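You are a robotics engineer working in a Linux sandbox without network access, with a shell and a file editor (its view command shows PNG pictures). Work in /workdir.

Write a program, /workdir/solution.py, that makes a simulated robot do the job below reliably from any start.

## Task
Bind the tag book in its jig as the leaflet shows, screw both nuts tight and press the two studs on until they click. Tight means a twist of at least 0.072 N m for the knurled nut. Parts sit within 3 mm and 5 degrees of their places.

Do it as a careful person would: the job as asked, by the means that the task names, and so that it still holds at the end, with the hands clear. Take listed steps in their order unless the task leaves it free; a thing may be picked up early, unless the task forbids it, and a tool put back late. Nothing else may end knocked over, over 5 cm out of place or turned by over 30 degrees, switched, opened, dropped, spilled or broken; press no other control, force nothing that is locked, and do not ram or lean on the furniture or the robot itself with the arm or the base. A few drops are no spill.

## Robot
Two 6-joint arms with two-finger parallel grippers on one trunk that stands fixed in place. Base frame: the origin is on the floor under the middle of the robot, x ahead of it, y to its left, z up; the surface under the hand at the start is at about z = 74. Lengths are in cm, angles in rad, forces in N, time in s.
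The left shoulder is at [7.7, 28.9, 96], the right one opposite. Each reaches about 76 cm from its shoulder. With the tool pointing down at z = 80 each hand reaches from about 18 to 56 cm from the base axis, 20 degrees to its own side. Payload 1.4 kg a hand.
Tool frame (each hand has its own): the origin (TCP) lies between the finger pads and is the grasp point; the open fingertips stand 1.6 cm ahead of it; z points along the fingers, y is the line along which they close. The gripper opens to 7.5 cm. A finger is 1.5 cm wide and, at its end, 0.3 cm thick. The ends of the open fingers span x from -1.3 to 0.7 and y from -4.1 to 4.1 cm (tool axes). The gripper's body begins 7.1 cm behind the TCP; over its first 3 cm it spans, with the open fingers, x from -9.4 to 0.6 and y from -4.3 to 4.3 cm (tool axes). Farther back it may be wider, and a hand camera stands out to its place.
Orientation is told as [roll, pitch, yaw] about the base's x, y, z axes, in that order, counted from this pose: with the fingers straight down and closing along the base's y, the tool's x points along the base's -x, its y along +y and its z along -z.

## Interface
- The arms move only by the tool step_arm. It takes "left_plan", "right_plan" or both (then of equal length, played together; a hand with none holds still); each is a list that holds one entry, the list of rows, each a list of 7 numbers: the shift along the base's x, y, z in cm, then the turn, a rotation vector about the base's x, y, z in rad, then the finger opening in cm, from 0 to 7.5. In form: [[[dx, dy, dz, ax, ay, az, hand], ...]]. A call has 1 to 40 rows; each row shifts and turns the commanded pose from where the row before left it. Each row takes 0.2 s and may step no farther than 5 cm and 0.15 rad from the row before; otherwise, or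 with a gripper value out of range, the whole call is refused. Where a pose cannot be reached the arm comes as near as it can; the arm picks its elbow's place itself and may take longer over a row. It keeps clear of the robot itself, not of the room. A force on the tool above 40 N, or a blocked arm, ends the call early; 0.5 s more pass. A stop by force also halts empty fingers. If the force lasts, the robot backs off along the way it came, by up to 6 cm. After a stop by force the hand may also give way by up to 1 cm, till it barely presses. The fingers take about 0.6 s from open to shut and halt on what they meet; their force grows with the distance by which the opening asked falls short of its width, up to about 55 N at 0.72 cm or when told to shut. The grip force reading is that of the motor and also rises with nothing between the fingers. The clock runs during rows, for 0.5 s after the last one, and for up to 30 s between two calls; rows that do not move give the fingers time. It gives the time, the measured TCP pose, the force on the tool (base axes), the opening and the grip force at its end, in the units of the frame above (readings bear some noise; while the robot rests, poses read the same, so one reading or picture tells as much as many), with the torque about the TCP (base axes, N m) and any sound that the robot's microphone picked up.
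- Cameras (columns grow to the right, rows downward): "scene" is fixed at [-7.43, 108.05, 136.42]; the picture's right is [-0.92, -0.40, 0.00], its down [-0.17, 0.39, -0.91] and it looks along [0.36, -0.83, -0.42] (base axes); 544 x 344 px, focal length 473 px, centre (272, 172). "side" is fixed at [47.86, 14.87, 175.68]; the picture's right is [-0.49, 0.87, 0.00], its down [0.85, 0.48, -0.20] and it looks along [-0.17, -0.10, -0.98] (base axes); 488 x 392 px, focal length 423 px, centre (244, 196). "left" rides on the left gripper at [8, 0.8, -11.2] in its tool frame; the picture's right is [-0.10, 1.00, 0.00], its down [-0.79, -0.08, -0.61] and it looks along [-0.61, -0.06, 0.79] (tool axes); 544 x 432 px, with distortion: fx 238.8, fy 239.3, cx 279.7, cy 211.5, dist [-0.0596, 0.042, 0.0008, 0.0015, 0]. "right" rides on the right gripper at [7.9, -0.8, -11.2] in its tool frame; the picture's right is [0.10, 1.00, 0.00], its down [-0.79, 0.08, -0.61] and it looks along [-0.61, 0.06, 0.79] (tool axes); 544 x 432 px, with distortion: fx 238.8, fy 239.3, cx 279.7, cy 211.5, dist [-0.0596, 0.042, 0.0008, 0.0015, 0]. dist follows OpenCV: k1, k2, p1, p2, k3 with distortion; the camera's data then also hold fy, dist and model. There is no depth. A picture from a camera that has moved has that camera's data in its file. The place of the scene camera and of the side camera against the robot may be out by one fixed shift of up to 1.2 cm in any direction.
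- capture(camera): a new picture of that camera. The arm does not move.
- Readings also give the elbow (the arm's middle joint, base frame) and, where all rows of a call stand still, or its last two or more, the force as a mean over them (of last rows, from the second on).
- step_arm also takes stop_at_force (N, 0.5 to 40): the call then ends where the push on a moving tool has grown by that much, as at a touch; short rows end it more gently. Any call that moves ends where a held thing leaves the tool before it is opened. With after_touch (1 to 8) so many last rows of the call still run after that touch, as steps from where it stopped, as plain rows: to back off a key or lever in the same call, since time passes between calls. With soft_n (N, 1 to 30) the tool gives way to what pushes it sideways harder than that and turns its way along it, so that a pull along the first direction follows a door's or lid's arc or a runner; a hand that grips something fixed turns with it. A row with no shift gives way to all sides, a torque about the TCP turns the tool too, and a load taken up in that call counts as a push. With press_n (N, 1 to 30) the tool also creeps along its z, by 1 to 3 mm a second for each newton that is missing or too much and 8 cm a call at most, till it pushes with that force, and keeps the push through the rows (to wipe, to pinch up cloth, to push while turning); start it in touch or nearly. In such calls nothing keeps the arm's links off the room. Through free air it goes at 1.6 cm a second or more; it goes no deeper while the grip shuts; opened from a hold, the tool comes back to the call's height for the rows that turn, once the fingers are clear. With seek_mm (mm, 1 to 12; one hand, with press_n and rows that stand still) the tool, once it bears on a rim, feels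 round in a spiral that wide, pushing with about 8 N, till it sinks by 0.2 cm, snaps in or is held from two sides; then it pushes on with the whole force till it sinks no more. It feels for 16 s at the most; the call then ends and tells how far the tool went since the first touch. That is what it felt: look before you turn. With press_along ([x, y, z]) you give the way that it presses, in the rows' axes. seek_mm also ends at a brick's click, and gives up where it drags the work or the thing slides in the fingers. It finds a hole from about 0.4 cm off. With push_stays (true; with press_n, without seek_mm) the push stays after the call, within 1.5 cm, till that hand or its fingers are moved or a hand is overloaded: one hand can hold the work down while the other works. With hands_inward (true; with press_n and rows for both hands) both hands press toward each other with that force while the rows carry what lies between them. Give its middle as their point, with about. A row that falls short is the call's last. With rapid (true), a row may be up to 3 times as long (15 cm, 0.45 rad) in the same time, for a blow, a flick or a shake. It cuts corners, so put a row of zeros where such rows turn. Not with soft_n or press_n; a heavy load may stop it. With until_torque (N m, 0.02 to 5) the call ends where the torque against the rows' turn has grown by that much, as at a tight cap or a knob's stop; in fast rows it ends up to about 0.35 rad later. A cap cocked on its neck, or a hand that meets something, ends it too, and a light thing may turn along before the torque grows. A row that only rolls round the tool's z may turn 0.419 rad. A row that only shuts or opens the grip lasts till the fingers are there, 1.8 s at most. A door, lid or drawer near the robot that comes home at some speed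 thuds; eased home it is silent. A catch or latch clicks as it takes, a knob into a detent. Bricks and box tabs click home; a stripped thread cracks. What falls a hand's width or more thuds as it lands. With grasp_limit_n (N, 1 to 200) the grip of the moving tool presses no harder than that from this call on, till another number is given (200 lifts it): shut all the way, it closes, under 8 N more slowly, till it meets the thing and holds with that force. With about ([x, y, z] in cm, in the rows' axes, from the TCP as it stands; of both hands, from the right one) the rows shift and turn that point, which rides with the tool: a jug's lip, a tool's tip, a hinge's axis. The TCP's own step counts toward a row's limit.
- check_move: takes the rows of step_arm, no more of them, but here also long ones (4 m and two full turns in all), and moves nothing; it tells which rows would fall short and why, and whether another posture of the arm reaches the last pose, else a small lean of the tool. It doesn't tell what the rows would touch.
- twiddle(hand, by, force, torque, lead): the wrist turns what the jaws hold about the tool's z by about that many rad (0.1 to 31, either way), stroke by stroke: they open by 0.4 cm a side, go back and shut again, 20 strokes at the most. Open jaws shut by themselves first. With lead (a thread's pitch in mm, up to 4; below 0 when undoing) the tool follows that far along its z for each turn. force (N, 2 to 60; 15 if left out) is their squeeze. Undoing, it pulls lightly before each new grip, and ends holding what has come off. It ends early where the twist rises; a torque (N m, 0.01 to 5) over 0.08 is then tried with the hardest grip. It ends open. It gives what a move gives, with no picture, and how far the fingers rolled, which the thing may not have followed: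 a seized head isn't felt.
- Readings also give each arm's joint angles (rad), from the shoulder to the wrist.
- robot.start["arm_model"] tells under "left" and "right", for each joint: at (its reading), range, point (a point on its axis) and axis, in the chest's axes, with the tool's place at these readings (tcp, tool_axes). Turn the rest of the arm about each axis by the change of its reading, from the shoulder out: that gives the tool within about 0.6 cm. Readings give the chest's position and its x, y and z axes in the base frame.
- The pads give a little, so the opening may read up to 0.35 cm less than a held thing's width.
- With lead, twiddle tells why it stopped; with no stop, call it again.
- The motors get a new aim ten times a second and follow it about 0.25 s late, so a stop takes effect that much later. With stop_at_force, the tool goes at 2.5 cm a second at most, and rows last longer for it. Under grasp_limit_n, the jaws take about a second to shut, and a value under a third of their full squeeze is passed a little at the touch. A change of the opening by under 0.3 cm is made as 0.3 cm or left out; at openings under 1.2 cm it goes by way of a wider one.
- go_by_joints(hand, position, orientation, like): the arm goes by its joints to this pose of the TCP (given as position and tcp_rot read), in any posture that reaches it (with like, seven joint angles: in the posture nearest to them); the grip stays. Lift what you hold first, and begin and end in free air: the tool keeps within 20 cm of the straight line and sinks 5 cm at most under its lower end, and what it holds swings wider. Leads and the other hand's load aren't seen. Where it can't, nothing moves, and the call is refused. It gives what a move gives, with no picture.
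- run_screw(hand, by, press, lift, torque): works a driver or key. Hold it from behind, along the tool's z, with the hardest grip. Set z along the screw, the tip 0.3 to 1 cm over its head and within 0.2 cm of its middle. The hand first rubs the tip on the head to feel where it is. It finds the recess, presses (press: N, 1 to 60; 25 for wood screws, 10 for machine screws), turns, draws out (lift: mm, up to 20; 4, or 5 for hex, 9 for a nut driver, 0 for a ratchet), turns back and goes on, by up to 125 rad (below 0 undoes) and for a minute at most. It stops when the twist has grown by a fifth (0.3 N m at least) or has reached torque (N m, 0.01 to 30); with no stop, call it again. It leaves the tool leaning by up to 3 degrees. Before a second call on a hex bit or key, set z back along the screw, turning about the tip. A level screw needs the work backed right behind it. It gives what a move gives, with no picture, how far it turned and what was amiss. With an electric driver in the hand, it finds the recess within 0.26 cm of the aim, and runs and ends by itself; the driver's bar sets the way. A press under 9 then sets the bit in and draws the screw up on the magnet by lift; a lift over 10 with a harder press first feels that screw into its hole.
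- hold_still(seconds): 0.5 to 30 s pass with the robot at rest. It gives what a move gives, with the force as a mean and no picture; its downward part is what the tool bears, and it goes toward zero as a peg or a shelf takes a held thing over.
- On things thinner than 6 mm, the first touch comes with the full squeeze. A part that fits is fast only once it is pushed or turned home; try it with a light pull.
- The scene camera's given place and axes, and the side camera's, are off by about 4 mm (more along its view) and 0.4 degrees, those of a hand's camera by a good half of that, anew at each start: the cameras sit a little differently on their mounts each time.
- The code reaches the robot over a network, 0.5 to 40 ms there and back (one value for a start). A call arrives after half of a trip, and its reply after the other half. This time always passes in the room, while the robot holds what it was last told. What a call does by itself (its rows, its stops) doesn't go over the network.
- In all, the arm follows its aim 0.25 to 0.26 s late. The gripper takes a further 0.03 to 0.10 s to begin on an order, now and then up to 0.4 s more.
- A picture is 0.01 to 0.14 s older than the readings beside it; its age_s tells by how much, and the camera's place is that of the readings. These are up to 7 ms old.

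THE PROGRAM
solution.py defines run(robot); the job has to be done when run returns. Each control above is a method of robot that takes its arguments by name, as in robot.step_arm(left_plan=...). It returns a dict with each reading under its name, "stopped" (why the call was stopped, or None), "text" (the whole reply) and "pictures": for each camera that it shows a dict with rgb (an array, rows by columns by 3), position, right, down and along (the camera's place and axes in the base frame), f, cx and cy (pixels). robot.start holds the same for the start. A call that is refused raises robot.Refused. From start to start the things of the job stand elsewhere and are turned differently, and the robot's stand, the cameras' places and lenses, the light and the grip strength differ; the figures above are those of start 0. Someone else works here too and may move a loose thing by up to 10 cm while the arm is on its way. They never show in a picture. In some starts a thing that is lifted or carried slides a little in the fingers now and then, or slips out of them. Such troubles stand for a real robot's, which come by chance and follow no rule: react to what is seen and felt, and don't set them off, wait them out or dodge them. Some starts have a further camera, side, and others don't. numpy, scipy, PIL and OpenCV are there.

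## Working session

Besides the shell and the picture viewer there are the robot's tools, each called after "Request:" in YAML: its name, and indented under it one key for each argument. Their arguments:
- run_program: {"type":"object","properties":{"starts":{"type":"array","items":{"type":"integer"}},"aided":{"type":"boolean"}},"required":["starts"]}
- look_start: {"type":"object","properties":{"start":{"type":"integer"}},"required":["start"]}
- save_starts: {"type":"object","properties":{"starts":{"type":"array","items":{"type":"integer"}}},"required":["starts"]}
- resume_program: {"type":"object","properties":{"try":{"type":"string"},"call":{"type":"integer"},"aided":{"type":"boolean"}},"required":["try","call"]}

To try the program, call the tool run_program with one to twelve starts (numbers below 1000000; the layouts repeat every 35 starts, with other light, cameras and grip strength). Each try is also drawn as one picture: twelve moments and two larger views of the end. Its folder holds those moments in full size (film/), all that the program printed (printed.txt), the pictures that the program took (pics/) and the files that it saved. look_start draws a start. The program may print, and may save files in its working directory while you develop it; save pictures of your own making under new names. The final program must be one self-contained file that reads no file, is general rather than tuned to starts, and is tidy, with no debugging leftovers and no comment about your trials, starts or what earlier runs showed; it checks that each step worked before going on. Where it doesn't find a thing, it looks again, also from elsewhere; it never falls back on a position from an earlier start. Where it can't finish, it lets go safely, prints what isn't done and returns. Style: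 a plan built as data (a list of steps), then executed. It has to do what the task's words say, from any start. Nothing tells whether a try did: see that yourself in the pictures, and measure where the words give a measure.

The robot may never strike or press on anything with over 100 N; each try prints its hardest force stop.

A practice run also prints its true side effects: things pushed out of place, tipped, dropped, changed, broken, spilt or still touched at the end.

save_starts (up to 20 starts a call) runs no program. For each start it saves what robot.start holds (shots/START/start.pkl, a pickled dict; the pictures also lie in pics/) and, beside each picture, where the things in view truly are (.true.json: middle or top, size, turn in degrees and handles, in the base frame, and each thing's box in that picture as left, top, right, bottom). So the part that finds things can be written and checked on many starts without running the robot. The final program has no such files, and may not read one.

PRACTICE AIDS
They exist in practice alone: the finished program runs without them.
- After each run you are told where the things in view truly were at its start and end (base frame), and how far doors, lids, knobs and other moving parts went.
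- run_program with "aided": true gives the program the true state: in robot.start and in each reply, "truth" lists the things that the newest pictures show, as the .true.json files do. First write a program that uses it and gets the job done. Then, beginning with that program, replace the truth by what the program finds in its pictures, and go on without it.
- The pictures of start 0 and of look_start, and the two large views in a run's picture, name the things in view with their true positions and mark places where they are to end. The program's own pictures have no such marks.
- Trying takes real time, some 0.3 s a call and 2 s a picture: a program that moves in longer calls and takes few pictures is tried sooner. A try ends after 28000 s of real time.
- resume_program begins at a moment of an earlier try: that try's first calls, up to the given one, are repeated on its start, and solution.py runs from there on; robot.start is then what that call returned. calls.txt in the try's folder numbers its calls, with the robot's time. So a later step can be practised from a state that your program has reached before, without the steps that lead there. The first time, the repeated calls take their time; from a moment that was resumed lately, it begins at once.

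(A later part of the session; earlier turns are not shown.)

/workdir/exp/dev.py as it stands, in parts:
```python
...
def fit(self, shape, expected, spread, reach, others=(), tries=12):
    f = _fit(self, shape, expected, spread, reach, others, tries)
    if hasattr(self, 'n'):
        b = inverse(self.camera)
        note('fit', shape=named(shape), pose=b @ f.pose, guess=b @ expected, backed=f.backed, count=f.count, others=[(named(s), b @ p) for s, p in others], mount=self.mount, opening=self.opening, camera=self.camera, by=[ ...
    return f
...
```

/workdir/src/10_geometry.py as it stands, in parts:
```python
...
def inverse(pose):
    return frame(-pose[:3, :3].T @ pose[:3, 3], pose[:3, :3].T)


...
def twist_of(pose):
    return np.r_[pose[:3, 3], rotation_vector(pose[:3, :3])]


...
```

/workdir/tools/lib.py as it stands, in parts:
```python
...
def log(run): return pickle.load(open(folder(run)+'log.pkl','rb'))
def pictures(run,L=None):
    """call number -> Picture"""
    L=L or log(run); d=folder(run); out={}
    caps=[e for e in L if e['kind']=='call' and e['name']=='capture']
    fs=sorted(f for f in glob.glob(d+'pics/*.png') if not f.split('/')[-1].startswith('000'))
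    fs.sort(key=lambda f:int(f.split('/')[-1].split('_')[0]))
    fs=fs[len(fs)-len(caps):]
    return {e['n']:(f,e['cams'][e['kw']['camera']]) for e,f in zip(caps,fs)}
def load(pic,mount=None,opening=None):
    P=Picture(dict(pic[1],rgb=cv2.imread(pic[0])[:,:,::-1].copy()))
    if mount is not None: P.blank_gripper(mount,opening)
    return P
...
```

```bash
cd /workdir && cat src/40_arm.py; cat exp/dev.py; cat build.sh; cat tools/q8.py tools/lib.py
```

```text
# ---------------------------------------------------------------- arms

MOVING = [0, 1, 3, 4, 5, 6]                             # the joints that exist, out of the seven readings
FRICTION = np.array([6, 3.3, 13, 10, 12, 9]) * 1e-3     # how far its aim must lead a joint to move it
LOADED = np.array([0, 0.49, 0, 0, 0, 0]) * 1e-3         # and how much farther for each cm that the arm is stretched
SAG = np.array([0, -3, -2, -1, -1, 0]) * 1e-3           # the middle of that dead band
BACKLASH = np.array([27, 5, 0, 0, 5, 10]) * 1e-4        # how far a link trails its motor
SPARE = np.array([0.1, 0.14, 0.2, 0.1, 0.1, 0.1])       # kept free at the ends of each joint's range
END_STOP = 0.035                                        # the arm takes no aim nearer to those ends than this
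STRAIGHT_ELBOW = 0.5                                    # beyond this the arm's own steering is unsteady
STIFFNESS = np.array([100, 100, 100, 7, 7, 7])          # N m per rad of lead
FINEST = np.array([1, 1, 1, 1, 1.2, 3]) * 1e-3          # smaller turns are left out
WRIST, LIFT_AND_WRIST = [3, 4, 5], [1, 3, 4, 5]
LIFT = np.eye(6)[1]                                     # a turn of the shoulder that lowers the tool
GRAIN = 0.01 * np.r_[1, 1, 1, np.radians([1, 1, 1])]    # the robot rounds each row to this
OPEN = 7.5


class Interrupted(Exception):
    """A move ended early, or what was expected is not there."""


class Arm:
    """One arm, steered joint by joint so that friction and the errors of its readings can be allowed for."""

    def __init__(self, robot, side):
        self.robot, self.side = robot, side
        model = robot.start["arm_model"][side]
        chest = frame(robot.start["chest position"], np.array(robot.start["chest axes"]).T)
        self.zero, self.limits = np.array(model["at"])[MOVING], np.array(model["range"])[MOVING].T
        self.limits[0, 2] = STRAIGHT_ELBOW
        self.points = carry(chest, np.array(model["point"])[MOVING])
        self.axes = unit(np.array(model["axis"])[MOVING] @ chest[:3, :3].T)
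        self.rest = chest @ frame(model["tcp"], Rotation.from_matrix(np.array(model["tool_axes"]).T).as_matrix())
        self.offsets = np.zeros(6)                          # true joint angles less their readings
        self.shift = np.zeros(3)                            # what is then left of the error in the tool's place
        self.links = np.array(robot.start[side + "_joint angles"])[MOVING]      # the readings, less backlash
        self.wear = np.ones(6)                              # each joint's friction as a share of the usual
        self.clicks = 0
        self.read(robot.start)
        self.aim, self.grip = self.joints.copy(), OPEN
        self.owed = np.zeros(6)                             # what rounding has left out of the rows so far
        self.rubbing = 0.8                                  # N

    def forward(self, angles, rates=False):
        link, axes, points = frame(self.shift), [], []
        for axis, point, angle in zip(self.axes, self.points, angles - self.zero):
            axes.append(link[:3, :3] @ axis)
            points.append(carry(link, point))
            turn = rotation(angle * axis)
            link = link @ frame(point - turn @ point, turn)
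        pose = link @ self.rest
        return (pose, np.vstack([np.cross(axes, pose[:3, 3] - points).T, np.transpose(axes)])) if rates else pose

    def solve(self, pose, near=None):
        """The joint angles that come nearest to a pose. Out of reach, the tool's tilt gives way first."""
        angles = np.array([self.zero[0], 0.8, 1.2, 1.0, 1.57, 0.0] if near is None else near)
        least, greatest = self.limits + self.offsets + np.outer([1, -1], SPARE / 2)
        weights = np.array([1, 1, 1, 7, 7, 16])
        for _ in range(50):
            reached, rates = self.forward(angles, True)
            error, rates = difference(pose, reached) * weights, rates * weights[:, None]
            rates = rates * np.where(rates.T @ error > 0, angles < greatest, angles > least)
            step = np.linalg.solve(rates.T @ rates + (0.05 + 12 * np.linalg.norm(error)) * np.eye(6), rates.T @ error)
            angles = np.clip(angles + step, least, greatest)
            if np.abs(step).max() < 1e-4:
                break
        return angles

    def room(self, *poses):
        """The least angle that any joint has to spare at these poses; under -0.1 the tool falls short of one."""
        least, angles = np.inf, None
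        for pose in poses:
            angles = self.solve(pose, angles)
            read, miss = angles - self.offsets, np.linalg.norm(difference(pose, self.forward(angles)))
            spare = np.minimum(read - self.limits[0], self.limits[1] - read) - SPARE
            least = min(least, spare.min() if miss < 0.005 else -0.1 - miss)
        return least

    def read(self, reply):
        """Take in a reply; its pose sharpens its coarse joint readings."""
        pose = frame(reply[self.side + "_position"] + self.shift,
                     Rotation.from_euler("xyz", reply[self.side + "_tcp_rot"]).as_matrix() @ DOWN)
        coarse = np.array(reply[self.side + "_joint angles"])[MOVING]
        reached, rates = self.forward(coarse, True)
        weights = np.array([0.1, 0.1, 0.1, 1, 1, 1])
        rates, error = rates * weights[:, None], difference(pose, reached) * weights
        self.joints = coarse + np.linalg.solve(rates.T @ rates + np.eye(6), rates.T @ error)
        self.links = np.clip(self.links, self.joints - BACKLASH, self.joints + BACKLASH)
        self.reply, self.opening = reply, reply[self.side + "_opening"]
        self.clicks += any(sound in str(reply.get("heard")) for sound in ("snap", "click"))

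    @property
    def angles(self):
        return self.links + self.offsets

    @property
    def pose(self):
        return self.forward(self.angles)

    @property
    def twist(self):
        """The torque with which the arm turns the tool clockwise, as seen from above."""
        return self.reply[self.side + "_ft_torque"][2]

    def friction(self, angles):
        return self.wear * (FRICTION + LOADED * abs(self.forward(angles, True)[1][2, 1]))

    def send(self, aims, grip=None, still=1, **options):
        """Command these motor angles one row after the other."""
        self.grip = self.grip if grip is None else grip
        aims = [np.clip(aim, self.limits[0] + END_STOP, self.limits[1] - END_STOP) for aim in aims]
        poses, rows = [self.forward(aim) for aim in [self.aim, *aims]], []
        for before, after in zip(poses, poses[1:]):
            step = difference(after, before) + self.owed
            count = int(max(np.linalg.norm(step[:3]) / 4.9, np.linalg.norm(step[3:]) / 0.147)) + 1
            row = (step / count / GRAIN).round() * GRAIN
            self.owed = step - count * row
            rows += [[*row.tolist(), self.grip]] * count
        rows += [[0, 0, 0, 0, 0, 0, self.grip]] * still
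        self.aim = aims[-1] if aims else self.aim
        for first in range(0, len(rows), 40):
            self.read(self.robot.step_arm(**{self.side + "_plan": [rows[first:first + 40]]}, **options))
            if self.reply["stopped"]:
                self.aim, self.owed = self.joints, np.zeros(6)
                raise Interrupted(f"the {self.side} arm stopped: {self.reply['stopped']}")

    def follow(self, path, grip=None, still=1, free=True, force=np.zeros(3), **options):
        """Lead the joints through these true angles. A long move in free air also teaches their friction."""
        began, way, aims = self.joints, np.zeros(6), []
        last = self.angles
        for angles in path:
            moves = np.abs(angles - last) > 4e-4
            way, last = np.where(moves, np.sign(angles - last), way), np.where(moves, angles, last)
            lead = SAG + way * (self.friction(angles) + BACKLASH) + self.leads_for(force, angles)
            aims.append(np.where(way, angles - self.offsets + lead, self.aim))
        self.send(aims, grip, still, **options)
        shown = self.wear * (self.aim - self.joints - SAG) * way / self.friction(self.angles)
        self.wear += 0.08 * (np.clip(shown, 0.5, 1.5) - self.wear) * (way * (self.joints - began) > 0.02) * free

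    def reach(self, pose, near=None):
        angles = self.solve(pose, near)
        if np.linalg.norm(difference(pose, self.forward(angles))[:3]) > 2:
            raise Interrupted(f"the {self.side} arm cannot reach {pose[:3, 3].round()}")
        return angles

    def shares(self, pose, turn, speed):
        """Shares of the way for each row of a move that starts and ends gently."""
        distance = np.linalg.norm(pose[:3, 3] - self.pose[:3, 3])
        count = int(1.5 * max(distance / speed, turn / 0.13)) + 2
        return (1 - np.cos(np.linspace(0, np.pi, count + 1)[1:])) / 2

    def slide(self, pose, speed=1.5, **options):
        """Move the tool along a straight line."""
        began, path = self.pose, [self.angles]
        for share in self.shares(pose, np.linalg.norm(difference(pose, began)[3:]), speed):
            path.append(self.reach(between(began, pose, share), path[-1]))
        self.follow(path[1:], **options)

    def swing(self, pose, speed=4.0, **options):
        """Move far by the joints, while the tool's height changes evenly."""
        first, last, path = self.angles, self.reach(pose), []
        low, high = self.pose[2, 3], pose[2, 3]
        for share in self.shares(pose, np.abs(last - first).max(), speed):
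            angles = first + share * (last - first)
            passed = self.forward(angles)
            path.append(self.solve(shifted(passed, (low + share * (high - low) - passed[2, 3]) * Z), angles))
        self.follow(path, **options)
        if np.abs(self.aim - self.joints).max() > 0.09:
            self.aim = self.joints + SAG
            raise Interrupted(f"the {self.side} arm has not followed its aim")

    def fine_steps(self, pose, joints, height):
        """The turns of these joints that best take the tool to a pose; its tilt gives way."""
        weights = np.array([1, 1, height, 0.5, 0.5, 5])
        reached, rates = self.forward(self.angles, True)
        steps = np.zeros(6)
        steps[joints] = np.linalg.lstsq((rates * weights[:, None])[:, joints], difference(pose, reached) * weights,
                                        rcond=None)[0]
        return steps

    def step_by(self, steps):
        """One short step of the joints. Each is first loaded almost to where it starts to move."""
        steps = steps * (np.abs(steps) > FINEST)
        way = np.sign(steps)
        loaded = (self.aim - self.joints - SAG) * way
        primed = self.aim + way * np.maximum(0, 0.8 * self.friction(self.angles) - loaded)
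        self.send([(self.aim + primed) / 2, primed, primed + 0.4 * steps, primed + 0.8 * steps], still=2)

    def settle(self, pose, within=0.05, height=0.1, tries=8):
        """Creep up on a pose with the joints that move most finely."""
        for _ in range(tries):
            error = difference(pose, self.pose)
            level = abs(error[2]) < height
            if level and np.linalg.norm(error[[0, 1, 5]] * [1, 1, 4]) < within:
                return
            self.step_by(self.fine_steps(pose, WRIST, 0) if level else self.fine_steps(pose, LIFT_AND_WRIST, 0.5))

    def leads_for(self, force, angles):
        """How far their aims must lead the joints for the tool to push with this force."""
        return self.forward(angles, True)[1][:3].T @ force / 100 / STIFFNESS

    def bearing(self, pose, force):
        """Aims that press down with this force and draw the wrist toward the upright line through the pose."""
        lead = SAG + LIFT * self.friction(self.angles) + self.leads_for(force, self.angles)
        return self.joints + lead + self.fine_steps(pose, WRIST, 0)

    def bear(self, pose, force):
        aim = self.bearing(pose, force)
        self.send([(self.aim + aim) / 2, aim], still=2)

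    def rub(self, pose, heading, push):
        """Bear down and rub once to and fro across the line through the pose; adapts the force to the swing."""
        middle, way = self.bearing(pose, -push * Z), np.array([np.cos(heading), np.sin(heading), 0])
        stroke = self.leads_for(self.rubbing * way, self.angles) * [0, 0, 0, 1, 1, 1]
        stroke += self.friction(self.angles) * np.tanh(stroke / 0.007)
        self.send([middle + share * stroke for share in (0.5, 1, 1, 0, -0.5, -1, -1, 0)])
        swing = difference(pose, self.pose)[:3] @ way
        self.rubbing = np.clip(self.rubbing + 1.2 * (0.15 - max(swing, 0)), 0.3, 2)

    def relax(self):
        """Take the load off all joints."""
        self.send([self.joints + SAG], still=0)

    def landing(self, height):
        """Where the tool comes to this height if the lifting joint alone moves."""
        reached, rates = self.forward(self.angles, True)
        return self.forward(self.angles + LIFT * (height - reached[2, 3]) / rates[2, 1])

    def take_aim(self, pose, within=0.035, tries=10):
        """Turn the wrist till the lifting joint alone would land the tool on a pose. Gives the miss that is left."""
        for left in range(tries, -1, -1):
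            miss = np.linalg.norm(difference(pose, self.landing(pose[2, 3]))[[0, 1, 5]] * [1, 1, 2])
            if miss < within * (2 - left / tries) or not left:
                return miss
            self.step_by(self.fine_steps(pose, LIFT_AND_WRIST, 1) * [0, 0, 0, 1, 1, 1])

    def hoist(self, height):
        """Raise or lower the tool by the lifting joint alone; the other joints rest on their friction."""
        reached, rates = self.forward(self.angles, True)
        step = (height - reached[2, 3]) / rates[2, 1]
        loaded = self.joints + SAG + LIFT * np.sign(step) * self.friction(self.angles)
        shares = np.linspace(0, 1, 2 + int(abs(step) / 0.003))
        self.send([loaded + LIFT * share * step for share in shares], still=2)


# ---------------------------------------------------------------- dev only
import pickle, traceback, io, glob, time
np.set_printoptions(linewidth=200, suppress=True, precision=2)
LOG = []; TAP = [None]
def note(kind_, **data): LOG.append(dict(kind=kind_, n=TAP[0].n, wall=time.time(), cpu=time.process_time(), **data))
def named(x): return next((k for k, v in globals().items() if v is x and k.isupper()), None)
class Tap:
    def __init__(s, robot): s.robot, s.start, s.Refused, s.n = robot, robot.start, robot.Refused, 0; TAP[0] = s
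    def __getattr__(s, name):
        f = getattr(s.robot, name)
        def call(**kw):
            if s.n > MOST: raise RuntimeError('too long')
            r = f(**kw); s.n += 1
            note('call', name=name, kw=kw, r={k: v for k, v in r.items() if k not in ('pictures', 'text')},
                 cams={c: {k: v for k, v in p.items() if k != 'rgb'} for c, p in r.get('pictures', {}).items()})
            return r
        return call
def peek(hand):
    if 'truth' not in hand.robot.start or not PEEK: return None
    return [(t['name'], t['centre'], t['yaw'], t.get('tilt')) for t in hand.robot.capture(camera=hand.side).get('truth', []) if t['name'] == 'back cover' or (t['name'] == 'knurled nut' and t['centre'][2] > 78)]
_look, _fit, _loose, _peck, _adjust = Hand.look, Picture.fit, Picture.fit_loose, Hand.peck, Hand.adjust
def look(self):
    P = _look(self); P.n, P.mount, P.opening = self.robot.n, self.mount, self.opening
    note('look', side=self.side, camera=P.camera, mount=self.mount, opening=self.opening, tint=self.table_tint, by=traceback.extract_stack()[-2].name); return P
def fit(self, shape, expected, spread, reach, others=(), tries=12):
    f = _fit(self, shape, expected, spread, reach, others, tries)
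    if hasattr(self, 'n'):
        b = inverse(self.camera)
        note('fit', shape=named(shape), pose=b @ f.pose, guess=b @ expected, backed=f.backed, count=f.count, others=[(named(s), b @ p) for s, p in others], mount=self.mount, opening=self.opening, camera=self.camera, by=[fr.name for fr in traceback.extract_stack()[-6:-1] if fr.name[0] != '<' and fr.name not in ('loose', 'refit')][-2:]); LOG[-1]['n'] = self.n
    return f
def loose(self, kind, *a):
    f = _loose(self, kind, *a); LOG[-1].update(what=kind.name, alike=float(f.backed > 0)); return f
def peck(self, goal, rubs, first=0, **k):
    n = self.robot.n; ok = _peck(self, goal, rubs, first, **k)
    note('peck', what=self.load.name, ok=ok, calls=self.robot.n - n, miss=difference(self.pose, goal), rubs=sum(e['kind'] == 'rub' and e['n'] > n for e in LOG[-80:]), most=rubs); return ok
_rub = Arm.rub
def rub(self, *a): z = self.pose[2, 3]; _rub(self, *a); note('rub', force=self.rubbing, z=z, goal=a[0][2, 3])
def adjust(self, views): r = _adjust(self, views); note('adjust', side=self.side, misfit=r, offsets=self.offsets, jig=self.jig); return r
Hand.look, Picture.fit, Picture.fit_loose, Hand.peck, Hand.adjust, Arm.rub = look, fit, loose, peck, adjust, rub
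_swing = Arm.swing
def swing(self, *a, **k): _swing(self, *a, **k); note('lag', lag=self.aim - self.joints)
Arm.swing = swing
def freeze(job):
    class P(pickle.Pickler):
        def persistent_id(s, o): return 'robot' if o is TAP[0] else named(o) if isinstance(o, Kind) else None
        def reducer_override(s, o):
            if isinstance(o, (Job, Hand, Fit, Sighting)): return (dict, ([('cls', type(o).__name__)] + [(k, v) for k, v in o.__dict__.items() if k != 'reply'],))
            return NotImplemented
    b = io.BytesIO(); P(b).dump(job); return b.getvalue()
def thaw(blob):
    class U(pickle.Unpickler):
        def persistent_load(s, i): return TAP[0] if i == 'robot' else globals()[i]
    def build(o):
        if isinstance(o, dict) and 'cls' in o:
            x = object.__new__(globals()[o['cls']]); x.__dict__.update({k: build(v) for k, v in o.items() if k != 'cls'}); return x
        return type(o)(map(build, o)) if isinstance(o, (list, tuple)) else o
    return build(U(io.BytesIO(blob)).load())
Job.hunts = 0
PEEK = True; RESUME = None; UNTIL = 99; MOST = 1300
def main(robot):
    first = 0
    if RESUME:
        first = RESUME[1]; job = thaw([e for e in pickle.load(open(glob.glob('/workdir/runs/%s*/log.pkl' % RESUME[0])[0], 'rb')) if e['kind'] == 'step' and e['index'] == first][0]['state'])
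    else: job = Job(robot)
    for k, (text, action, *args) in list(enumerate(PLAN))[first:UNTIL]:
        note('step', index=k, text=text, state=freeze(job))
        if not job.attempt(text, action, args): print('FAILED', text); job.attempt('let go', Job.withdraw, ()); break
    note('step', index=k + 1, text='end', state=freeze(job)); print('done', robot.n)
def run(robot):
    tap = Tap(robot); t = time.time()
    note('start', r={k: v for k, v in robot.start.items() if k != 'pictures'})
    try: main(tap)
    except Exception: note('error', text=traceback.format_exc()); print([e['text'] for e in LOG if e['kind'] == 'step'][-1:], tap.n, traceback.format_exc()[-300:])
    finally: print('%d s' % (time.time() - t)); pickle.dump(LOG, open('log.pkl', 'wb'))
#!/bin/bash
# usage: build.sh [python lines]  -> dev build
cd /workdir; (cat src/[0-6]*.py exp/dev.py; for l in "$@"; do echo "$l"; done) > solution.py; python3 -m py_compile solution.py && wc -l solution.py
from lib import *
np.set_printoptions(precision=0)
# drift of the held estimate since take_hold
for run in sys.argv[1:]:
    L=log(run); out=[]; base=None
    for e in L:
        if e['kind']=='step' and out: print(run,' '.join(out)[:330]); out=[]
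        if e['kind']=='fit' and e['by'][-1]=='take_hold' and e['shape'] in('PAGE','COVER','SPACER'): base=e['pose']; out.append('| '+e['shape'][:2]); k=0
        if e['kind']=='fit' and e['by'][-1]=='check_load' and e['shape'] in('PAGE','COVER','SPACER') and k<5:
            t=twist_of(inverse(base)@e['pose']); k+=1; out.append('(%.0f,%.1f,%.0f %.2f)'%(t[1]*10,t[2]*10,t[3]*1e3,e['backed']))
import glob,pickle,json,sys
import os
for f in sorted(glob.glob(os.environ.get('SRC','/workdir/src')+'/[0-8]*.py')): exec(compile(open(f).read(),f,'exec'))
np.set_printoptions(linewidth=200,suppress=True,precision=3)
def start(s): return pickle.load(open(f'/workdir/shots/{s}/start.pkl','rb'))
def truth(s):
    T={}
    for f in glob.glob(f'/workdir/shots/{s}/pics/*.true.json'):
        for t in json.load(open(f))['things']: T[(t['name'],tuple(t['centre']))]=t
    return list(T.values())
def campose(p): return frame(p['position'],Rotation.from_matrix(np.array([p['right'],p['down'],p['along']]).T).as_matrix())
def toolpose(r,h): return frame(r[h+'_position'],Rotation.from_euler('xyz',r[h+'_tcp_rot']).as_matrix()@DOWN)
def overlay(pic,items,box=None,s=4):
    box=box or (0,0,pic.width,pic.height)
    im=pic.rgb.copy(); im[pic.blind>0]+=[25,0,0]
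    im=cv2.resize(np.clip(im,0,255).astype(np.uint8)[box[1]:box[3],box[0]:box[2],::-1],None,fx=s,fy=s,interpolation=cv2.INTER_CUBIC)
    for k,it in enumerate(items):
        uv=it if isinstance(it,np.ndarray) else pic.outline(*it)[1]
        for u in uv: cv2.circle(im,tuple(np.round((u-box[:2]+0.5)*s-0.5).astype(int).tolist()),1,[(0,255,0),(255,0,255),(255,255,0),(0,0,255)][k%4],-1)
    return im
def grid(ims,cols,out):
    H=max(i.shape[0] for i in ims);W=max(i.shape[1] for i in ims)
    ims=[cv2.copyMakeBorder(i,0,H-i.shape[0],0,W-i.shape[1],0) for i in ims]
    while len(ims)%cols: ims.append(ims[0]*0)
    cv2.imwrite(out,np.vstack([np.hstack(ims[i:i+cols]) for i in range(0,len(ims),cols)]))
class Fake:
    def __init__(s,st): s.start=st
def folder(run): return glob.glob('/workdir/runs/%s/'%(run.replace(':','_start') if ':' in run else run+'*'))[0]
def log(run): return pickle.load(open(folder(run)+'log.pkl','rb'))
def pictures(run,L=None):
    """call number -> Picture"""
    L=L or log(run); d=folder(run); out={}
    caps=[e for e in L if e['kind']=='call' and e['name']=='capture']
    fs=sorted(f for f in glob.glob(d+'pics/*.png') if not f.split('/')[-1].startswith('000'))
    fs.sort(key=lambda f:int(f.split('/')[-1].split('_')[0]))
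    fs=fs[len(fs)-len(caps):]
    return {e['n']:(f,e['cams'][e['kw']['camera']]) for e,f in zip(caps,fs)}
def load(pic,mount=None,opening=None):
    P=Picture(dict(pic[1],rgb=cv2.imread(pic[0])[:,:,::-1].copy()))
    if mount is not None: P.blank_gripper(mount,opening)
    return P
def showfit(pics,e,s=4,half=90):
    P=load(pics[e['n']],e['mount'],e['opening']); it=(globals()[e['shape']],e['pose'],[(globals()[a],b) for a,b in e['others']])
    uv=P.outline(*it)[1]; c=((uv.min(0)+uv.max(0))/2).astype(int) if len(uv) else np.array([272,216]); c=np.clip(c,half,[P.width-half,P.height-half])
    im=overlay(P,[it],(c[0]-half,c[1]-half,c[0]+half,c[1]+half),s)[::-1,::-1].copy()
    cv2.putText(im,'%d %s %.2f'%(e['n'],e['shape'],e['backed']),(3,16),0,0.55,(0,0,255),2); return im
import io
def state(run,index):
    L=log(run); blob=[e for e in L if e['kind']=='step' and e['index']==index][0]['state']
    class U(pickle.Unpickler):
        def persistent_load(s,i): return None if i=='robot' else globals()[i]
    def build(o):
        if isinstance(o,dict) and 'cls' in o:
            x=object.__new__(globals()[o['cls']]); x.__dict__.update({k:build(v) for k,v in o.items() if k!='cls'}); x.__dict__.setdefault('shift',np.zeros(3)); [x.__dict__.setdefault(k,v) for k,v in dict(clicks=0,wear=np.ones(6),owed=np.zeros(6)).items()]; return x
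        return type(o)(map(build,o)) if isinstance(o,(list,tuple)) else o
    return build(U(io.BytesIO(blob)).load())
```

```bash
cd /workdir/tools && cat > q9.py <<'EOF'
from lib import *
np.set_printoptions(precision=0)
VAR={'a':[0.15,0.2,0.2,0.05,0.02,0.02],'b':[0.15,0.2,0.07,0.025,0.02,0.02],'c':[0.15,0.15,0.04,0.015,0.015,0.02]}
for run in sys.argv[1:]:
    L=log(run); pics=pictures(run,L); base=None
    for e in L:
        if e['kind']=='fit' and e['by'][-1]=='take_hold' and e['shape'] in('PAGE','COVER','SPACER'): base=None; k=0; first=True; print('--',run,e['shape'],e['n'])
        if e['kind']=='fit' and e['by'][-1]=='check_load' and e['shape'] in('PAGE','COVER','SPACER'):
            if base is None: base=e['guess']
            k+=1
            if k not in (1,2,4,8): continue
            P=load(pics[e['n']],e['mount'],e['opening'])
            fmt=lambda pose,b:(lambda t:'(%4.1f,%4.1f,%4.1f,%3.0f %.2f)'%(t[0]*10,t[1]*10,t[2]*10,t[3]*1e3,b))(twist_of(inverse(base)@pose))
            out=[fmt(e['pose'],e['backed'])]
            for v in VAR.values():
                f=P.fit(globals()[e['shape']],base,v,4); out.append(fmt(f.pose,f.backed))
            print(e['n'],' '.join(out))
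EOF
(timeout 250 python3 q9.py 038:204 > /tmp/q9a.txt &  timeout 250 python3 q9.py 038:190 > /tmp/q9b.txt; wait); cat /tmp/q9a.txt /tmp/q9b.txt
```

```text
-- 038:204 SPACER 37
40 (-0.1, 0.1, 0.7, -6 0.88) (-0.1, 0.1, 0.7, -6 0.88) (-0.1, 0.1, 0.2, -2 0.88) (-0.1, 0.0, 0.0, -0 0.89)
43 ( 0.1,-0.0, 0.3, -6 0.92) ( 0.2,-0.1,-0.1, -3 0.92) ( 0.2,-0.0,-0.0, -1 0.92) ( 0.2,-0.1,-0.0, -0 0.93)
-- 038:204 PAGE 72
-- 038:204 PAGE 83
-- 038:204 PAGE 93
96 (-0.5,-0.8,-0.1,  0 0.69) (-0.5,-0.8,-0.1,  0 0.69) (-0.5,-0.8,-0.1,  1 0.69) (-0.5,-0.7,-0.1,  1 0.71)
96 (-0.5,-0.8,-0.1,  0 0.68) (-0.5,-0.8,-0.1,  0 0.69) (-0.5,-0.8,-0.1,  1 0.69) (-0.5,-0.7,-0.1,  1 0.71)
-- 038:204 PAGE 115
118 ( 0.1,-0.1, 0.2,  1 0.95) ( 0.1,-0.1, 0.2,  1 0.95) ( 0.1,-0.1, 0.2,  1 0.95) ( 0.1,-0.1, 0.2,  1 0.95)
-- 038:204 PAGE 132
135 (-0.1, 0.0,-0.5,  3 1.00) (-0.1, 0.0,-0.5,  3 1.00) (-0.1, 0.1,-0.1,  8 1.00) (-0.1, 0.1,-0.1,  7 1.00)
137 (-0.0,-0.1,-0.2,  4 1.00) ( 0.0,-0.1,-0.0,  6 1.00) ( 0.0,-0.1,-0.1,  4 1.00) ( 0.0,-0.1,-0.0,  3 1.00)
141 ( 0.1,-0.2,-0.5, -3 0.93) ( 0.0,-0.2,-0.2,-28 0.95) ( 0.1, 0.0,-0.1,  2 0.93) ( 0.1, 0.0,-0.0,  1 0.93)
-- 038:204 SPACER 177
180 (-0.0, 0.2,-0.1,-38 0.84) (-0.0, 0.2,-0.1,-38 0.84) (-0.0, 0.4,-0.2,-26 0.86) (-0.0, 0.4,-0.1,-14 0.85)
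-- 038:204 SPACER 197
200 ( 0.2,-0.1, 1.1,-14 0.86) ( 0.2,-0.1, 1.1,-14 0.86) ( 0.3,-0.1, 0.3, -5 0.89) ( 0.3,-0.2,-0.0, -0 0.80)
203 (-0.1,-0.3, 1.3,-15 0.91) (-0.1,-0.3, 0.8,  1 0.98) (-0.1,-0.3, 0.2,  0 0.93) (-0.1,-0.4, 0.1,  0 0.91)
207 ( 0.7, 0.1, 4.4,-29 0.83) ( 0.3,-0.4,-0.5,  1 0.82) ( 0.3,-0.3,-0.1,  0 0.80) ( 0.2,-0.3,-0.0,  0 0.82)
-- 038:204 PAGE 229
232 (-0.0,-0.2, 0.1, 14 1.00) (-0.0,-0.2, 0.1, 14 1.00) (-0.0,-0.2,-0.0,  7 1.00) (-0.0,-0.2,-0.0,  3 1.00)
234 (-0.0,-0.2, 0.1, 16 1.00) (-0.0,-0.2,-0.0, 13 1.00) (-0.0,-0.2,-0.0,  7 1.00) (-0.0,-0.2,-0.0,  4 1.00)
238 (-0.1,-0.2,-0.0,  9 0.98) (-0.1,-0.2,-0.1,  9 0.98) (-0.1,-0.2,-0.0,  6 0.98) (-0.1,-0.2,-0.0,  3 0.98)
260 (-0.0,-0.2, 0.2,  8 0.96) (-0.0,-0.2, 0.2, 12 0.96) (-0.0,-0.2, 0.0,  6 0.95) (-0.0,-0.2, 0.0,  3 0.95)
-- 038:204 SPACER 311
314 ( 0.2,-0.1,-0.3,  1 0.73) ( 0.2,-0.1,-0.3,  1 0.73) ( 0.2,-0.1,-0.1,  0 0.73) ( 0.2,-0.0,-0.0,  0 0.73)
317 (-0.2, 0.0, 0.2,  0 0.86) (-0.0,-0.0, 0.1, -1 0.86) (-0.2,-0.0, 0.0, -0 0.86) (-0.2,-0.0, 0.0, -0 0.86)
-- 038:204 PAGE 344
347 (-0.1,-0.4,-0.1, -2 0.87) (-0.1,-0.4,-0.1, -2 0.87) (-0.1,-0.4,-0.1, -2 0.86) (-0.1,-0.4,-0.1, -2 0.86)
-- 038:204 PAGE 363
366 (-0.2,-0.3,-0.4,  1 1.00) (-0.2,-0.3,-0.4,  1 1.00) (-0.2,-0.3,-0.1,  2 1.00) (-0.2,-0.3,-0.0,  1 1.00)
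368 (-0.0,-0.2, 0.1,  5 0.86) ( 0.0,-0.1, 0.3, 10 0.86) (-0.0,-0.2, 0.0,  2 0.86) (-0.0,-0.2,-0.0,  1 0.86)
-- 038:204 SPACER 421
424 (-0.1, 0.4, 0.1,-25 0.83) (-0.1, 0.4, 0.1,-25 0.83) (-0.1, 0.6, 0.0,-12 0.80) (-0.1, 0.7, 0.0, -5 0.79)
-- 038:204 SPACER 444
447 ( 0.2, 0.1,-0.1, -7 0.87) ( 0.2, 0.1,-0.1, -7 0.87) ( 0.2, 0.1,-0.1, -1 0.86) ( 0.2, 0.1,-0.0, -0 0.84)
450 (-0.3, 0.0, 0.9, -7 0.84) (-0.3, 0.1, 0.9, -1 0.84) (-0.2,-0.0, 0.1, -0 0.84) (-0.2,-0.0, 0.0, -0 0.84)
-- 038:204 COVER 477
480 (-0.2,-0.0, 2.5, 33 0.84) (-0.2,-0.0, 2.5, 33 0.84) (-0.2,-0.2, 0.3, -2 0.76) (-0.2,-0.2, 0.1, -4 0.75)
482 ( 0.1, 0.2, 4.5, 62 0.84) ( 0.1, 0.1, 2.6, 33 0.78) (-0.0,-0.2, 0.2, -5 0.70) (-0.1,-0.2, 0.1, -4 0.68)
514 ( 0.1, 0.3, 6.1, 76 0.82) (-0.0,-0.2, 1.5,  9 0.79) (-0.0,-0.3, 0.3, -8 0.70) (-0.0,-0.3, 0.1, -9 0.69)
542 (-0.5, 0.6, 8.2,102 0.83) (-0.3,-0.1, 3.0, 34 0.83) (-0.2,-0.3, 0.4, -9 0.72) ( 0.1,-0.3, 0.1, -6 0.70)
-- 038:204 COVER 675
678 (-0.2,-0.0, 2.5, 36 0.84) (-0.2,-0.0, 2.5, 36 0.84) (-0.2,-0.2, 0.4,  3 0.75) (-0.2,-0.2, 0.1, -0 0.75)
680 ( 0.3, 0.3, 4.3, 56 0.87) ( 0.1, 0.0, 1.7, 15 0.82) ( 0.0,-0.0, 0.3, -2 0.75) ( 0.0,-0.1, 0.1, -4 0.72)
714 ( 0.1, 0.3, 6.1, 68 0.80) ( 0.0,-0.1, 1.4, -2 0.80) ( 0.0,-0.2, 0.4,-16 0.76) (-0.0,-0.2, 0.2,-16 0.73)
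784 ( 0.2, 0.3, 6.2, 79 0.85) ( 0.0,-0.1, 1.5, 11 0.81) (-0.0,-0.2, 0.2, -6 0.75) (-0.0,-0.2, 0.1, -7 0.73)
-- 038:204 COVER 881
884 (-0.2,-0.4, 3.0, 18 0.84) (-0.2,-0.4, 3.0, 18 0.84) (-0.3,-0.6, 0.7,-24 0.74) (-0.2,-0.6, 0.3,-18 0.71)
886 (-0.0,-0.4, 3.1, 25 0.87) (-0.0,-0.5, 2.0,  6 0.84) (-0.1,-0.6, 0.4,-17 0.73) (-0.1,-0.6, 0.3,-16 0.72)
902 ( 0.1,-0.2, 5.8, 65 0.82) (-0.2,-0.7, 1.2,-16 0.76) (-0.1,-0.7, 0.5,-23 0.71) (-0.1,-0.7, 0.2,-16 0.68)
923 (-0.0, 0.1, 7.5, 87 0.82) (-0.3,-0.5, 1.5, -1 0.78) (-0.2,-0.6, 0.5,-16 0.74) (-0.1,-0.6, 0.3,-15 0.74)
-- 038:204 COVER 1184
1187 (-0.2, 0.0, 2.7, 24 0.83) (-0.2, 0.0, 2.7, 24 0.83) (-0.1,-0.2, 0.4,-11 0.73) (-0.1,-0.1, 0.2, -9 0.66)
1189 ( 0.2, 0.2, 4.4, 49 0.87) ( 0.0,-0.0, 1.8,  9 0.80) (-0.0,-0.1, 0.6,-11 0.75) ( 0.0,-0.1, 0.2, -7 0.67)
1206 ( 0.3, 0.5, 6.9, 85 0.83) (-0.1,-0.1, 1.6,  8 0.79) (-0.1,-0.2, 0.4,-11 0.75) (-0.1,-0.1, 0.1, -7 0.70)
1237 (-0.0, 0.7, 8.4,106 0.87) (-0.3,-0.0, 2.4, 22 0.85) (-0.1,-0.2, 0.4, -8 0.73) (-0.1,-0.2, 0.2, -9 0.70)
-- 038:204 COVER 1485
1488 (-0.1,-0.3, 2.1, 32 0.85) (-0.1,-0.3, 2.1, 32 0.85) (-0.3,-0.4, 0.2, -2 0.75) (-0.3,-0.4, 0.1, -3 0.73)
1490 ( 0.0,-0.2, 3.6, 56 0.87) (-0.0,-0.3, 1.5, 21 0.83) ( 0.0,-0.4, 0.2,  3 0.78) (-0.0,-0.4, 0.1,  1 0.77)
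1494 ( 0.2, 0.2, 5.6, 80 0.83) (-0.2,-0.3, 0.7,  5 0.81) (-0.2,-0.4, 0.2, -3 0.79) (-0.2,-0.4, 0.1, -2 0.79)
-- 038:190 SPACER 40
43 ( 0.1, 0.8,-0.3, -4 0.94) ( 0.1, 0.8,-0.3, -4 0.94) ( 0.1, 0.7,-0.2, -4 0.94) ( 0.1, 0.6,-0.1, -3 0.95)
-- 038:190 SPACER 64
67 (-0.0,-0.0, 0.5, -1 0.86) (-0.0,-0.0, 0.5, -1 0.86) (-0.0, 0.2, 0.2,  0 0.86) ( 0.0, 0.3, 0.1,  0 0.86)
-- 038:190 SPACER 83
-- 038:190 SPACER 89
92 ( 0.1,-0.1,-0.5,  8 1.00) ( 0.1,-0.1,-0.5,  8 1.00) ( 0.1, 0.1,-0.3,  8 1.00) ( 0.1, 0.3,-0.2,  6 1.00)
94 ( 0.0, 0.0,-0.4,  9 1.00) ( 0.0, 0.1,-0.4,  8 1.00) ( 0.1, 0.2,-0.3,  7 0.99) ( 0.1, 0.3,-0.2,  5 1.00)
-- 038:190 PAGE 115
118 ( 0.1,-0.8, 0.2,  0 0.87) ( 0.1,-0.8, 0.2,  0 0.87) ( 0.0,-0.9, 0.1,  0 0.87) ( 0.0,-0.9, 0.1, -0 0.88)
120 ( 0.1,-1.0, 0.1, -2 0.90) ( 0.0,-1.0, 0.1, -2 0.90) ( 0.0,-1.0, 0.1, -2 0.90) ( 0.0,-1.0, 0.1, -2 0.91)
-- 038:190 SPACER 147
150 ( 0.0, 0.9,-0.1, -1 0.94) ( 0.0, 0.9,-0.1, -1 0.94) ( 0.0, 0.8,-0.0, -0 0.94) ( 0.0, 0.8,-0.0, -1 0.94)
-- 038:190 SPACER 165
168 ( 0.1,-0.0,-0.8,  7 1.00) ( 0.1,-0.0,-0.8,  7 1.00) ( 0.1, 0.5,-0.4,  8 1.00) ( 0.1, 0.7,-0.2,  6 1.00)
170 ( 0.1,-0.0,-0.9,  7 0.98) ( 0.1, 0.0,-0.8,  7 0.98) ( 0.1, 0.4,-0.5,  7 0.98) ( 0.1, 0.7,-0.3,  6 0.98)
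-- 038:190 PAGE 193
196 ( 0.3, 0.3, 1.3,  3 0.85) ( 0.3, 0.3, 1.3,  3 0.85) ( 0.3, 0.4, 1.2,  3 0.86) ( 0.3, 0.3, 0.0, -9 0.62)
-- 038:190 PAGE 213
-- 038:190 PAGE 230
233 (-0.0,-1.0,-0.1, -0 0.89) (-0.0,-1.0,-0.1, -0 0.89) (-0.0,-1.0,-0.0, -0 0.89) (-0.0,-0.9,-0.0,  0 0.89)
235 (-0.0,-0.9, 0.0, -2 0.90) (-0.0,-0.8, 0.1, -1 0.90) (-0.0,-0.9, 0.1, -2 0.90) (-0.0,-0.9, 0.1, -2 0.90)
-- 038:190 SPACER 261
264 ( 0.0,-0.0, 1.7,  5 0.92) ( 0.0,-0.0, 1.7,  5 0.92) (-0.1,-1.1, 0.9, -2 0.92) (-0.2,-1.7, 0.4, -2 0.90)
266 ( 0.1, 0.2, 1.9, 10 0.98) ( 0.0,-0.1, 1.7,  8 0.98) (-0.0,-1.2, 0.8,  3 0.97) (-0.1,-1.8, 0.3,  1 0.95)
-- 038:190 PAGE 293
-- 038:190 PAGE 306
309 ( 0.1,-0.0, 0.1,  3 0.92) ( 0.1,-0.0, 0.1,  3 0.92) ( 0.1,-0.1, 0.1,  3 0.91) ( 0.1,-0.1, 0.1,  2 0.91)
311 ( 0.0,-0.3,-0.2, 37 0.86) ( 0.0,-0.3,-0.2, 37 0.86) ( 0.0,-0.3,-0.2, 37 0.86) ( 0.0,-0.3,-0.2, 36 0.87)
-- 038:190 SPACER 330
333 ( 0.1,-0.1, 0.4,  9 0.90) ( 0.1,-0.1, 0.4,  9 0.90) ( 0.0,-0.3, 0.2,  6 0.90) ( 0.0,-0.4, 0.1,  3 0.90)
335 ( 0.1, 0.1, 0.5, 10 0.99) ( 0.1, 0.0, 0.5,  9 0.99) ( 0.1,-0.3, 0.2,  6 0.99) ( 0.1,-0.4, 0.1,  4 0.99)
350 ( 0.1, 0.2, 0.6, 11 0.94) ( 0.1, 0.1, 0.5,  9 0.94) ( 0.1,-0.3, 0.2,  5 0.94) ( 0.1,-0.5, 0.1,  3 0.94)
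-- 038:190 COVER 376
379 ( 0.1, 0.4, 0.3,  1 0.92) ( 0.1, 0.4, 0.3,  1 0.92) ( 0.1, 0.4, 0.3,  1 0.92) ( 0.1, 0.4, 0.3,  1 0.91)
-- 038:190 COVER 396
399 (-0.0,-0.3, 0.0,  0 0.97) (-0.0,-0.3, 0.0,  0 0.97) (-0.0,-0.3, 0.0,  0 0.98) (-0.0,-0.3, 0.0,  0 0.98)
401 (-0.0,-0.3, 0.0,  0 0.98) (-0.0,-0.2, 0.1,  0 0.97) (-0.0,-0.3, 0.0,  0 0.97) (-0.1,-0.3, 0.0,  0 0.97)
```

```bash
cd /workdir/tools && sed -i "s/^VAR=.*/VAR={'b':[0.15,0.2,0.1,0.025,0.02,0.02],'c':[0.15,0.2,0.12,0.015,0.02,0.02],'far':[0.2,0.7,0.7,0.25,0.03,0.03]}/" q9.py && sed -i "s/f=P.fit(globals()\[e\['shape'\]\],base,v,4)/f=P.fit(globals()[e['shape']],base,v,*((16,(),24) if v[1]>0.5 else (4,)))/; s/if k not in (1,2,4,8): continue/if k not in (1,2,4,8) or e['shape']!='COVER': continue/" q9.py && timeout 250 python3 q9.py 038:204 | grep -v '^--'; cat ed.py; cat n25.py; wc -l mock.py
```

```text
480 (-0.2,-0.0, 2.5, 33 0.84) (-0.0,-0.2, 0.8,  6 0.81) (-0.0,-0.2, 0.8,  4 0.80) (-0.1, 0.1, 4.4, 66 0.82)
482 ( 0.1, 0.2, 4.5, 62 0.84) (-0.0,-0.1, 0.6,  1 0.73) (-0.0,-0.1, 0.7,  2 0.73) ( 0.1, 0.4, 5.8, 79 0.83)
514 ( 0.1, 0.3, 6.1, 76 0.82) ( 0.0,-0.2, 0.6, -3 0.73) ( 0.0,-0.2, 0.8, -0 0.74) ( 0.0, 0.2, 5.9, 75 0.83)
542 (-0.5, 0.6, 8.2,102 0.83) (-0.2,-0.3, 0.7, -2 0.72) (-0.3,-0.3, 0.9, -1 0.74) (-0.4, 0.2, 6.3, 84 0.84)
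678 (-0.2,-0.0, 2.5, 36 0.84) ( 0.1,-0.2, 0.7,  9 0.80) ( 0.0,-0.2, 0.7,  6 0.80) (-0.1, 0.1, 4.4, 65 0.83)
680 ( 0.3, 0.3, 4.3, 56 0.87) ( 0.1,-0.0, 0.7,  3 0.76) ( 0.1, 0.0, 0.8,  3 0.76) ( 0.2, 0.5, 5.6, 72 0.83)
714 ( 0.1, 0.3, 6.1, 68 0.80) ( 0.0,-0.1, 0.7,-11 0.76) ( 0.0,-0.1, 1.1, -6 0.77) (-0.2, 0.1, 3.5, 31 0.86)
784 ( 0.2, 0.3, 6.2, 79 0.85) ( 0.0,-0.2, 0.6, -0 0.77) ( 0.0,-0.2, 0.9,  0 0.81) ( 0.0, 0.2, 4.5, 56 0.87)
884 (-0.2,-0.4, 3.0, 18 0.84) (-0.1,-0.6, 1.1,-17 0.78) (-0.2,-0.6, 1.8, -6 0.85) (-0.2,-0.2, 5.7, 65 0.87)
886 (-0.0,-0.4, 3.1, 25 0.87) (-0.1,-0.6, 0.8,-12 0.77) (-0.0,-0.6, 1.3, -4 0.79) (-0.1,-0.4, 3.4, 31 0.87)
902 ( 0.1,-0.2, 5.8, 65 0.82) (-0.2,-0.7, 0.9,-20 0.74) (-0.2,-0.7, 1.3,-10 0.78) ( 0.0, 0.1, 7.5, 84 0.81)
923 (-0.0, 0.1, 7.5, 87 0.82) (-0.2,-0.6, 0.9,-12 0.76) (-0.2,-0.5, 1.2, -6 0.77) (-0.1, 0.1, 7.0, 81 0.83)
1187 (-0.2, 0.0, 2.7, 24 0.83) (-0.0,-0.1, 1.2, -9 0.78) (-0.0,-0.1, 1.6, -3 0.82) ( 0.1, 0.5, 7.0, 84 0.85)
1189 ( 0.2, 0.2, 4.4, 49 0.87) (-0.0,-0.1, 0.9, -8 0.77) (-0.0,-0.1, 1.1, -5 0.79) ( 0.2, 0.5, 6.9, 85 0.86)
1206 ( 0.3, 0.5, 6.9, 85 0.83) (-0.1,-0.1, 0.6, -5 0.74) (-0.1,-0.1, 0.8, -3 0.76) ( 0.3, 0.5, 7.2, 88 0.83)
1237 (-0.0, 0.7, 8.4,106 0.87) (-0.1,-0.1, 0.6, -6 0.75) (-0.1,-0.1, 0.8, -2 0.76) (-0.1, 0.6, 8.0,102 0.84)
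1488 (-0.1,-0.3, 2.1, 32 0.85) (-0.2,-0.4, 0.8,  6 0.84) (-0.2,-0.4, 0.8,  3 0.82) ( 0.0, 0.2, 6.2, 89 0.82)
1490 ( 0.0,-0.2, 3.6, 56 0.87) ( 0.0,-0.4, 0.5,  4 0.80) ( 0.0,-0.4, 0.5,  3 0.80) (-0.2,-0.2, 3.5, 55 0.85)
1494 ( 0.2, 0.2, 5.6, 80 0.83) (-0.2,-0.4, 0.4, -1 0.79) (-0.2,-0.4, 0.4, -0 0.79) (-0.1,-0.1, 3.4, 49 0.87)
def edit(path, *pairs):
    path='/workdir/src/'+path if '/' not in path else path
    s=open(path).read()
    for old,new in pairs:
        if isinstance(old,tuple):
            a=s.index(old[0]); b=s.index(old[1],a+1) if old[1] else len(s); s=s[:a]+new+s[b:]
        else:
            assert s.count(old)==1,(s.count(old),old); s=s.replace(old,new)
    open(path,'w').write(s)
import sys; runs=sys.argv[1:]; sys.argv=['mock.py','1']+runs
import lib
from lib import *
_pf=Job.plan_fetch
def pf(s,kind,place,usable):
    r=_pf(s,kind,place,usable)
    if r:
        hand,pose,grasp,laid=r; T=pose@grasp; e=np.degrees(Rotation.from_matrix(T[:3,:3]@DOWN).as_euler('xyz'))
        print("%s:%s s%s t%.0f y%.0f r%.2f%s"%(kind.name[:4],hand.side[0],"%.2f,%.2f"%(hand.book_strain,hand.table_strain),e[1],e[2],hand.room(T),'' if laid is None else ' >%.0f,%.0f'%(np.degrees(yaw_of(laid)),carry(inverse(hand.home)@laid,kind.middle)[1])),end=' | ')
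    return r
Job.plan_fetch=pf
exec(open('mock.py').read().replace("if (h.aim<h.limits","if 0 and (h.aim<h.limits").replace("print('drift',h.side)","pass"))
55 mock.py
```

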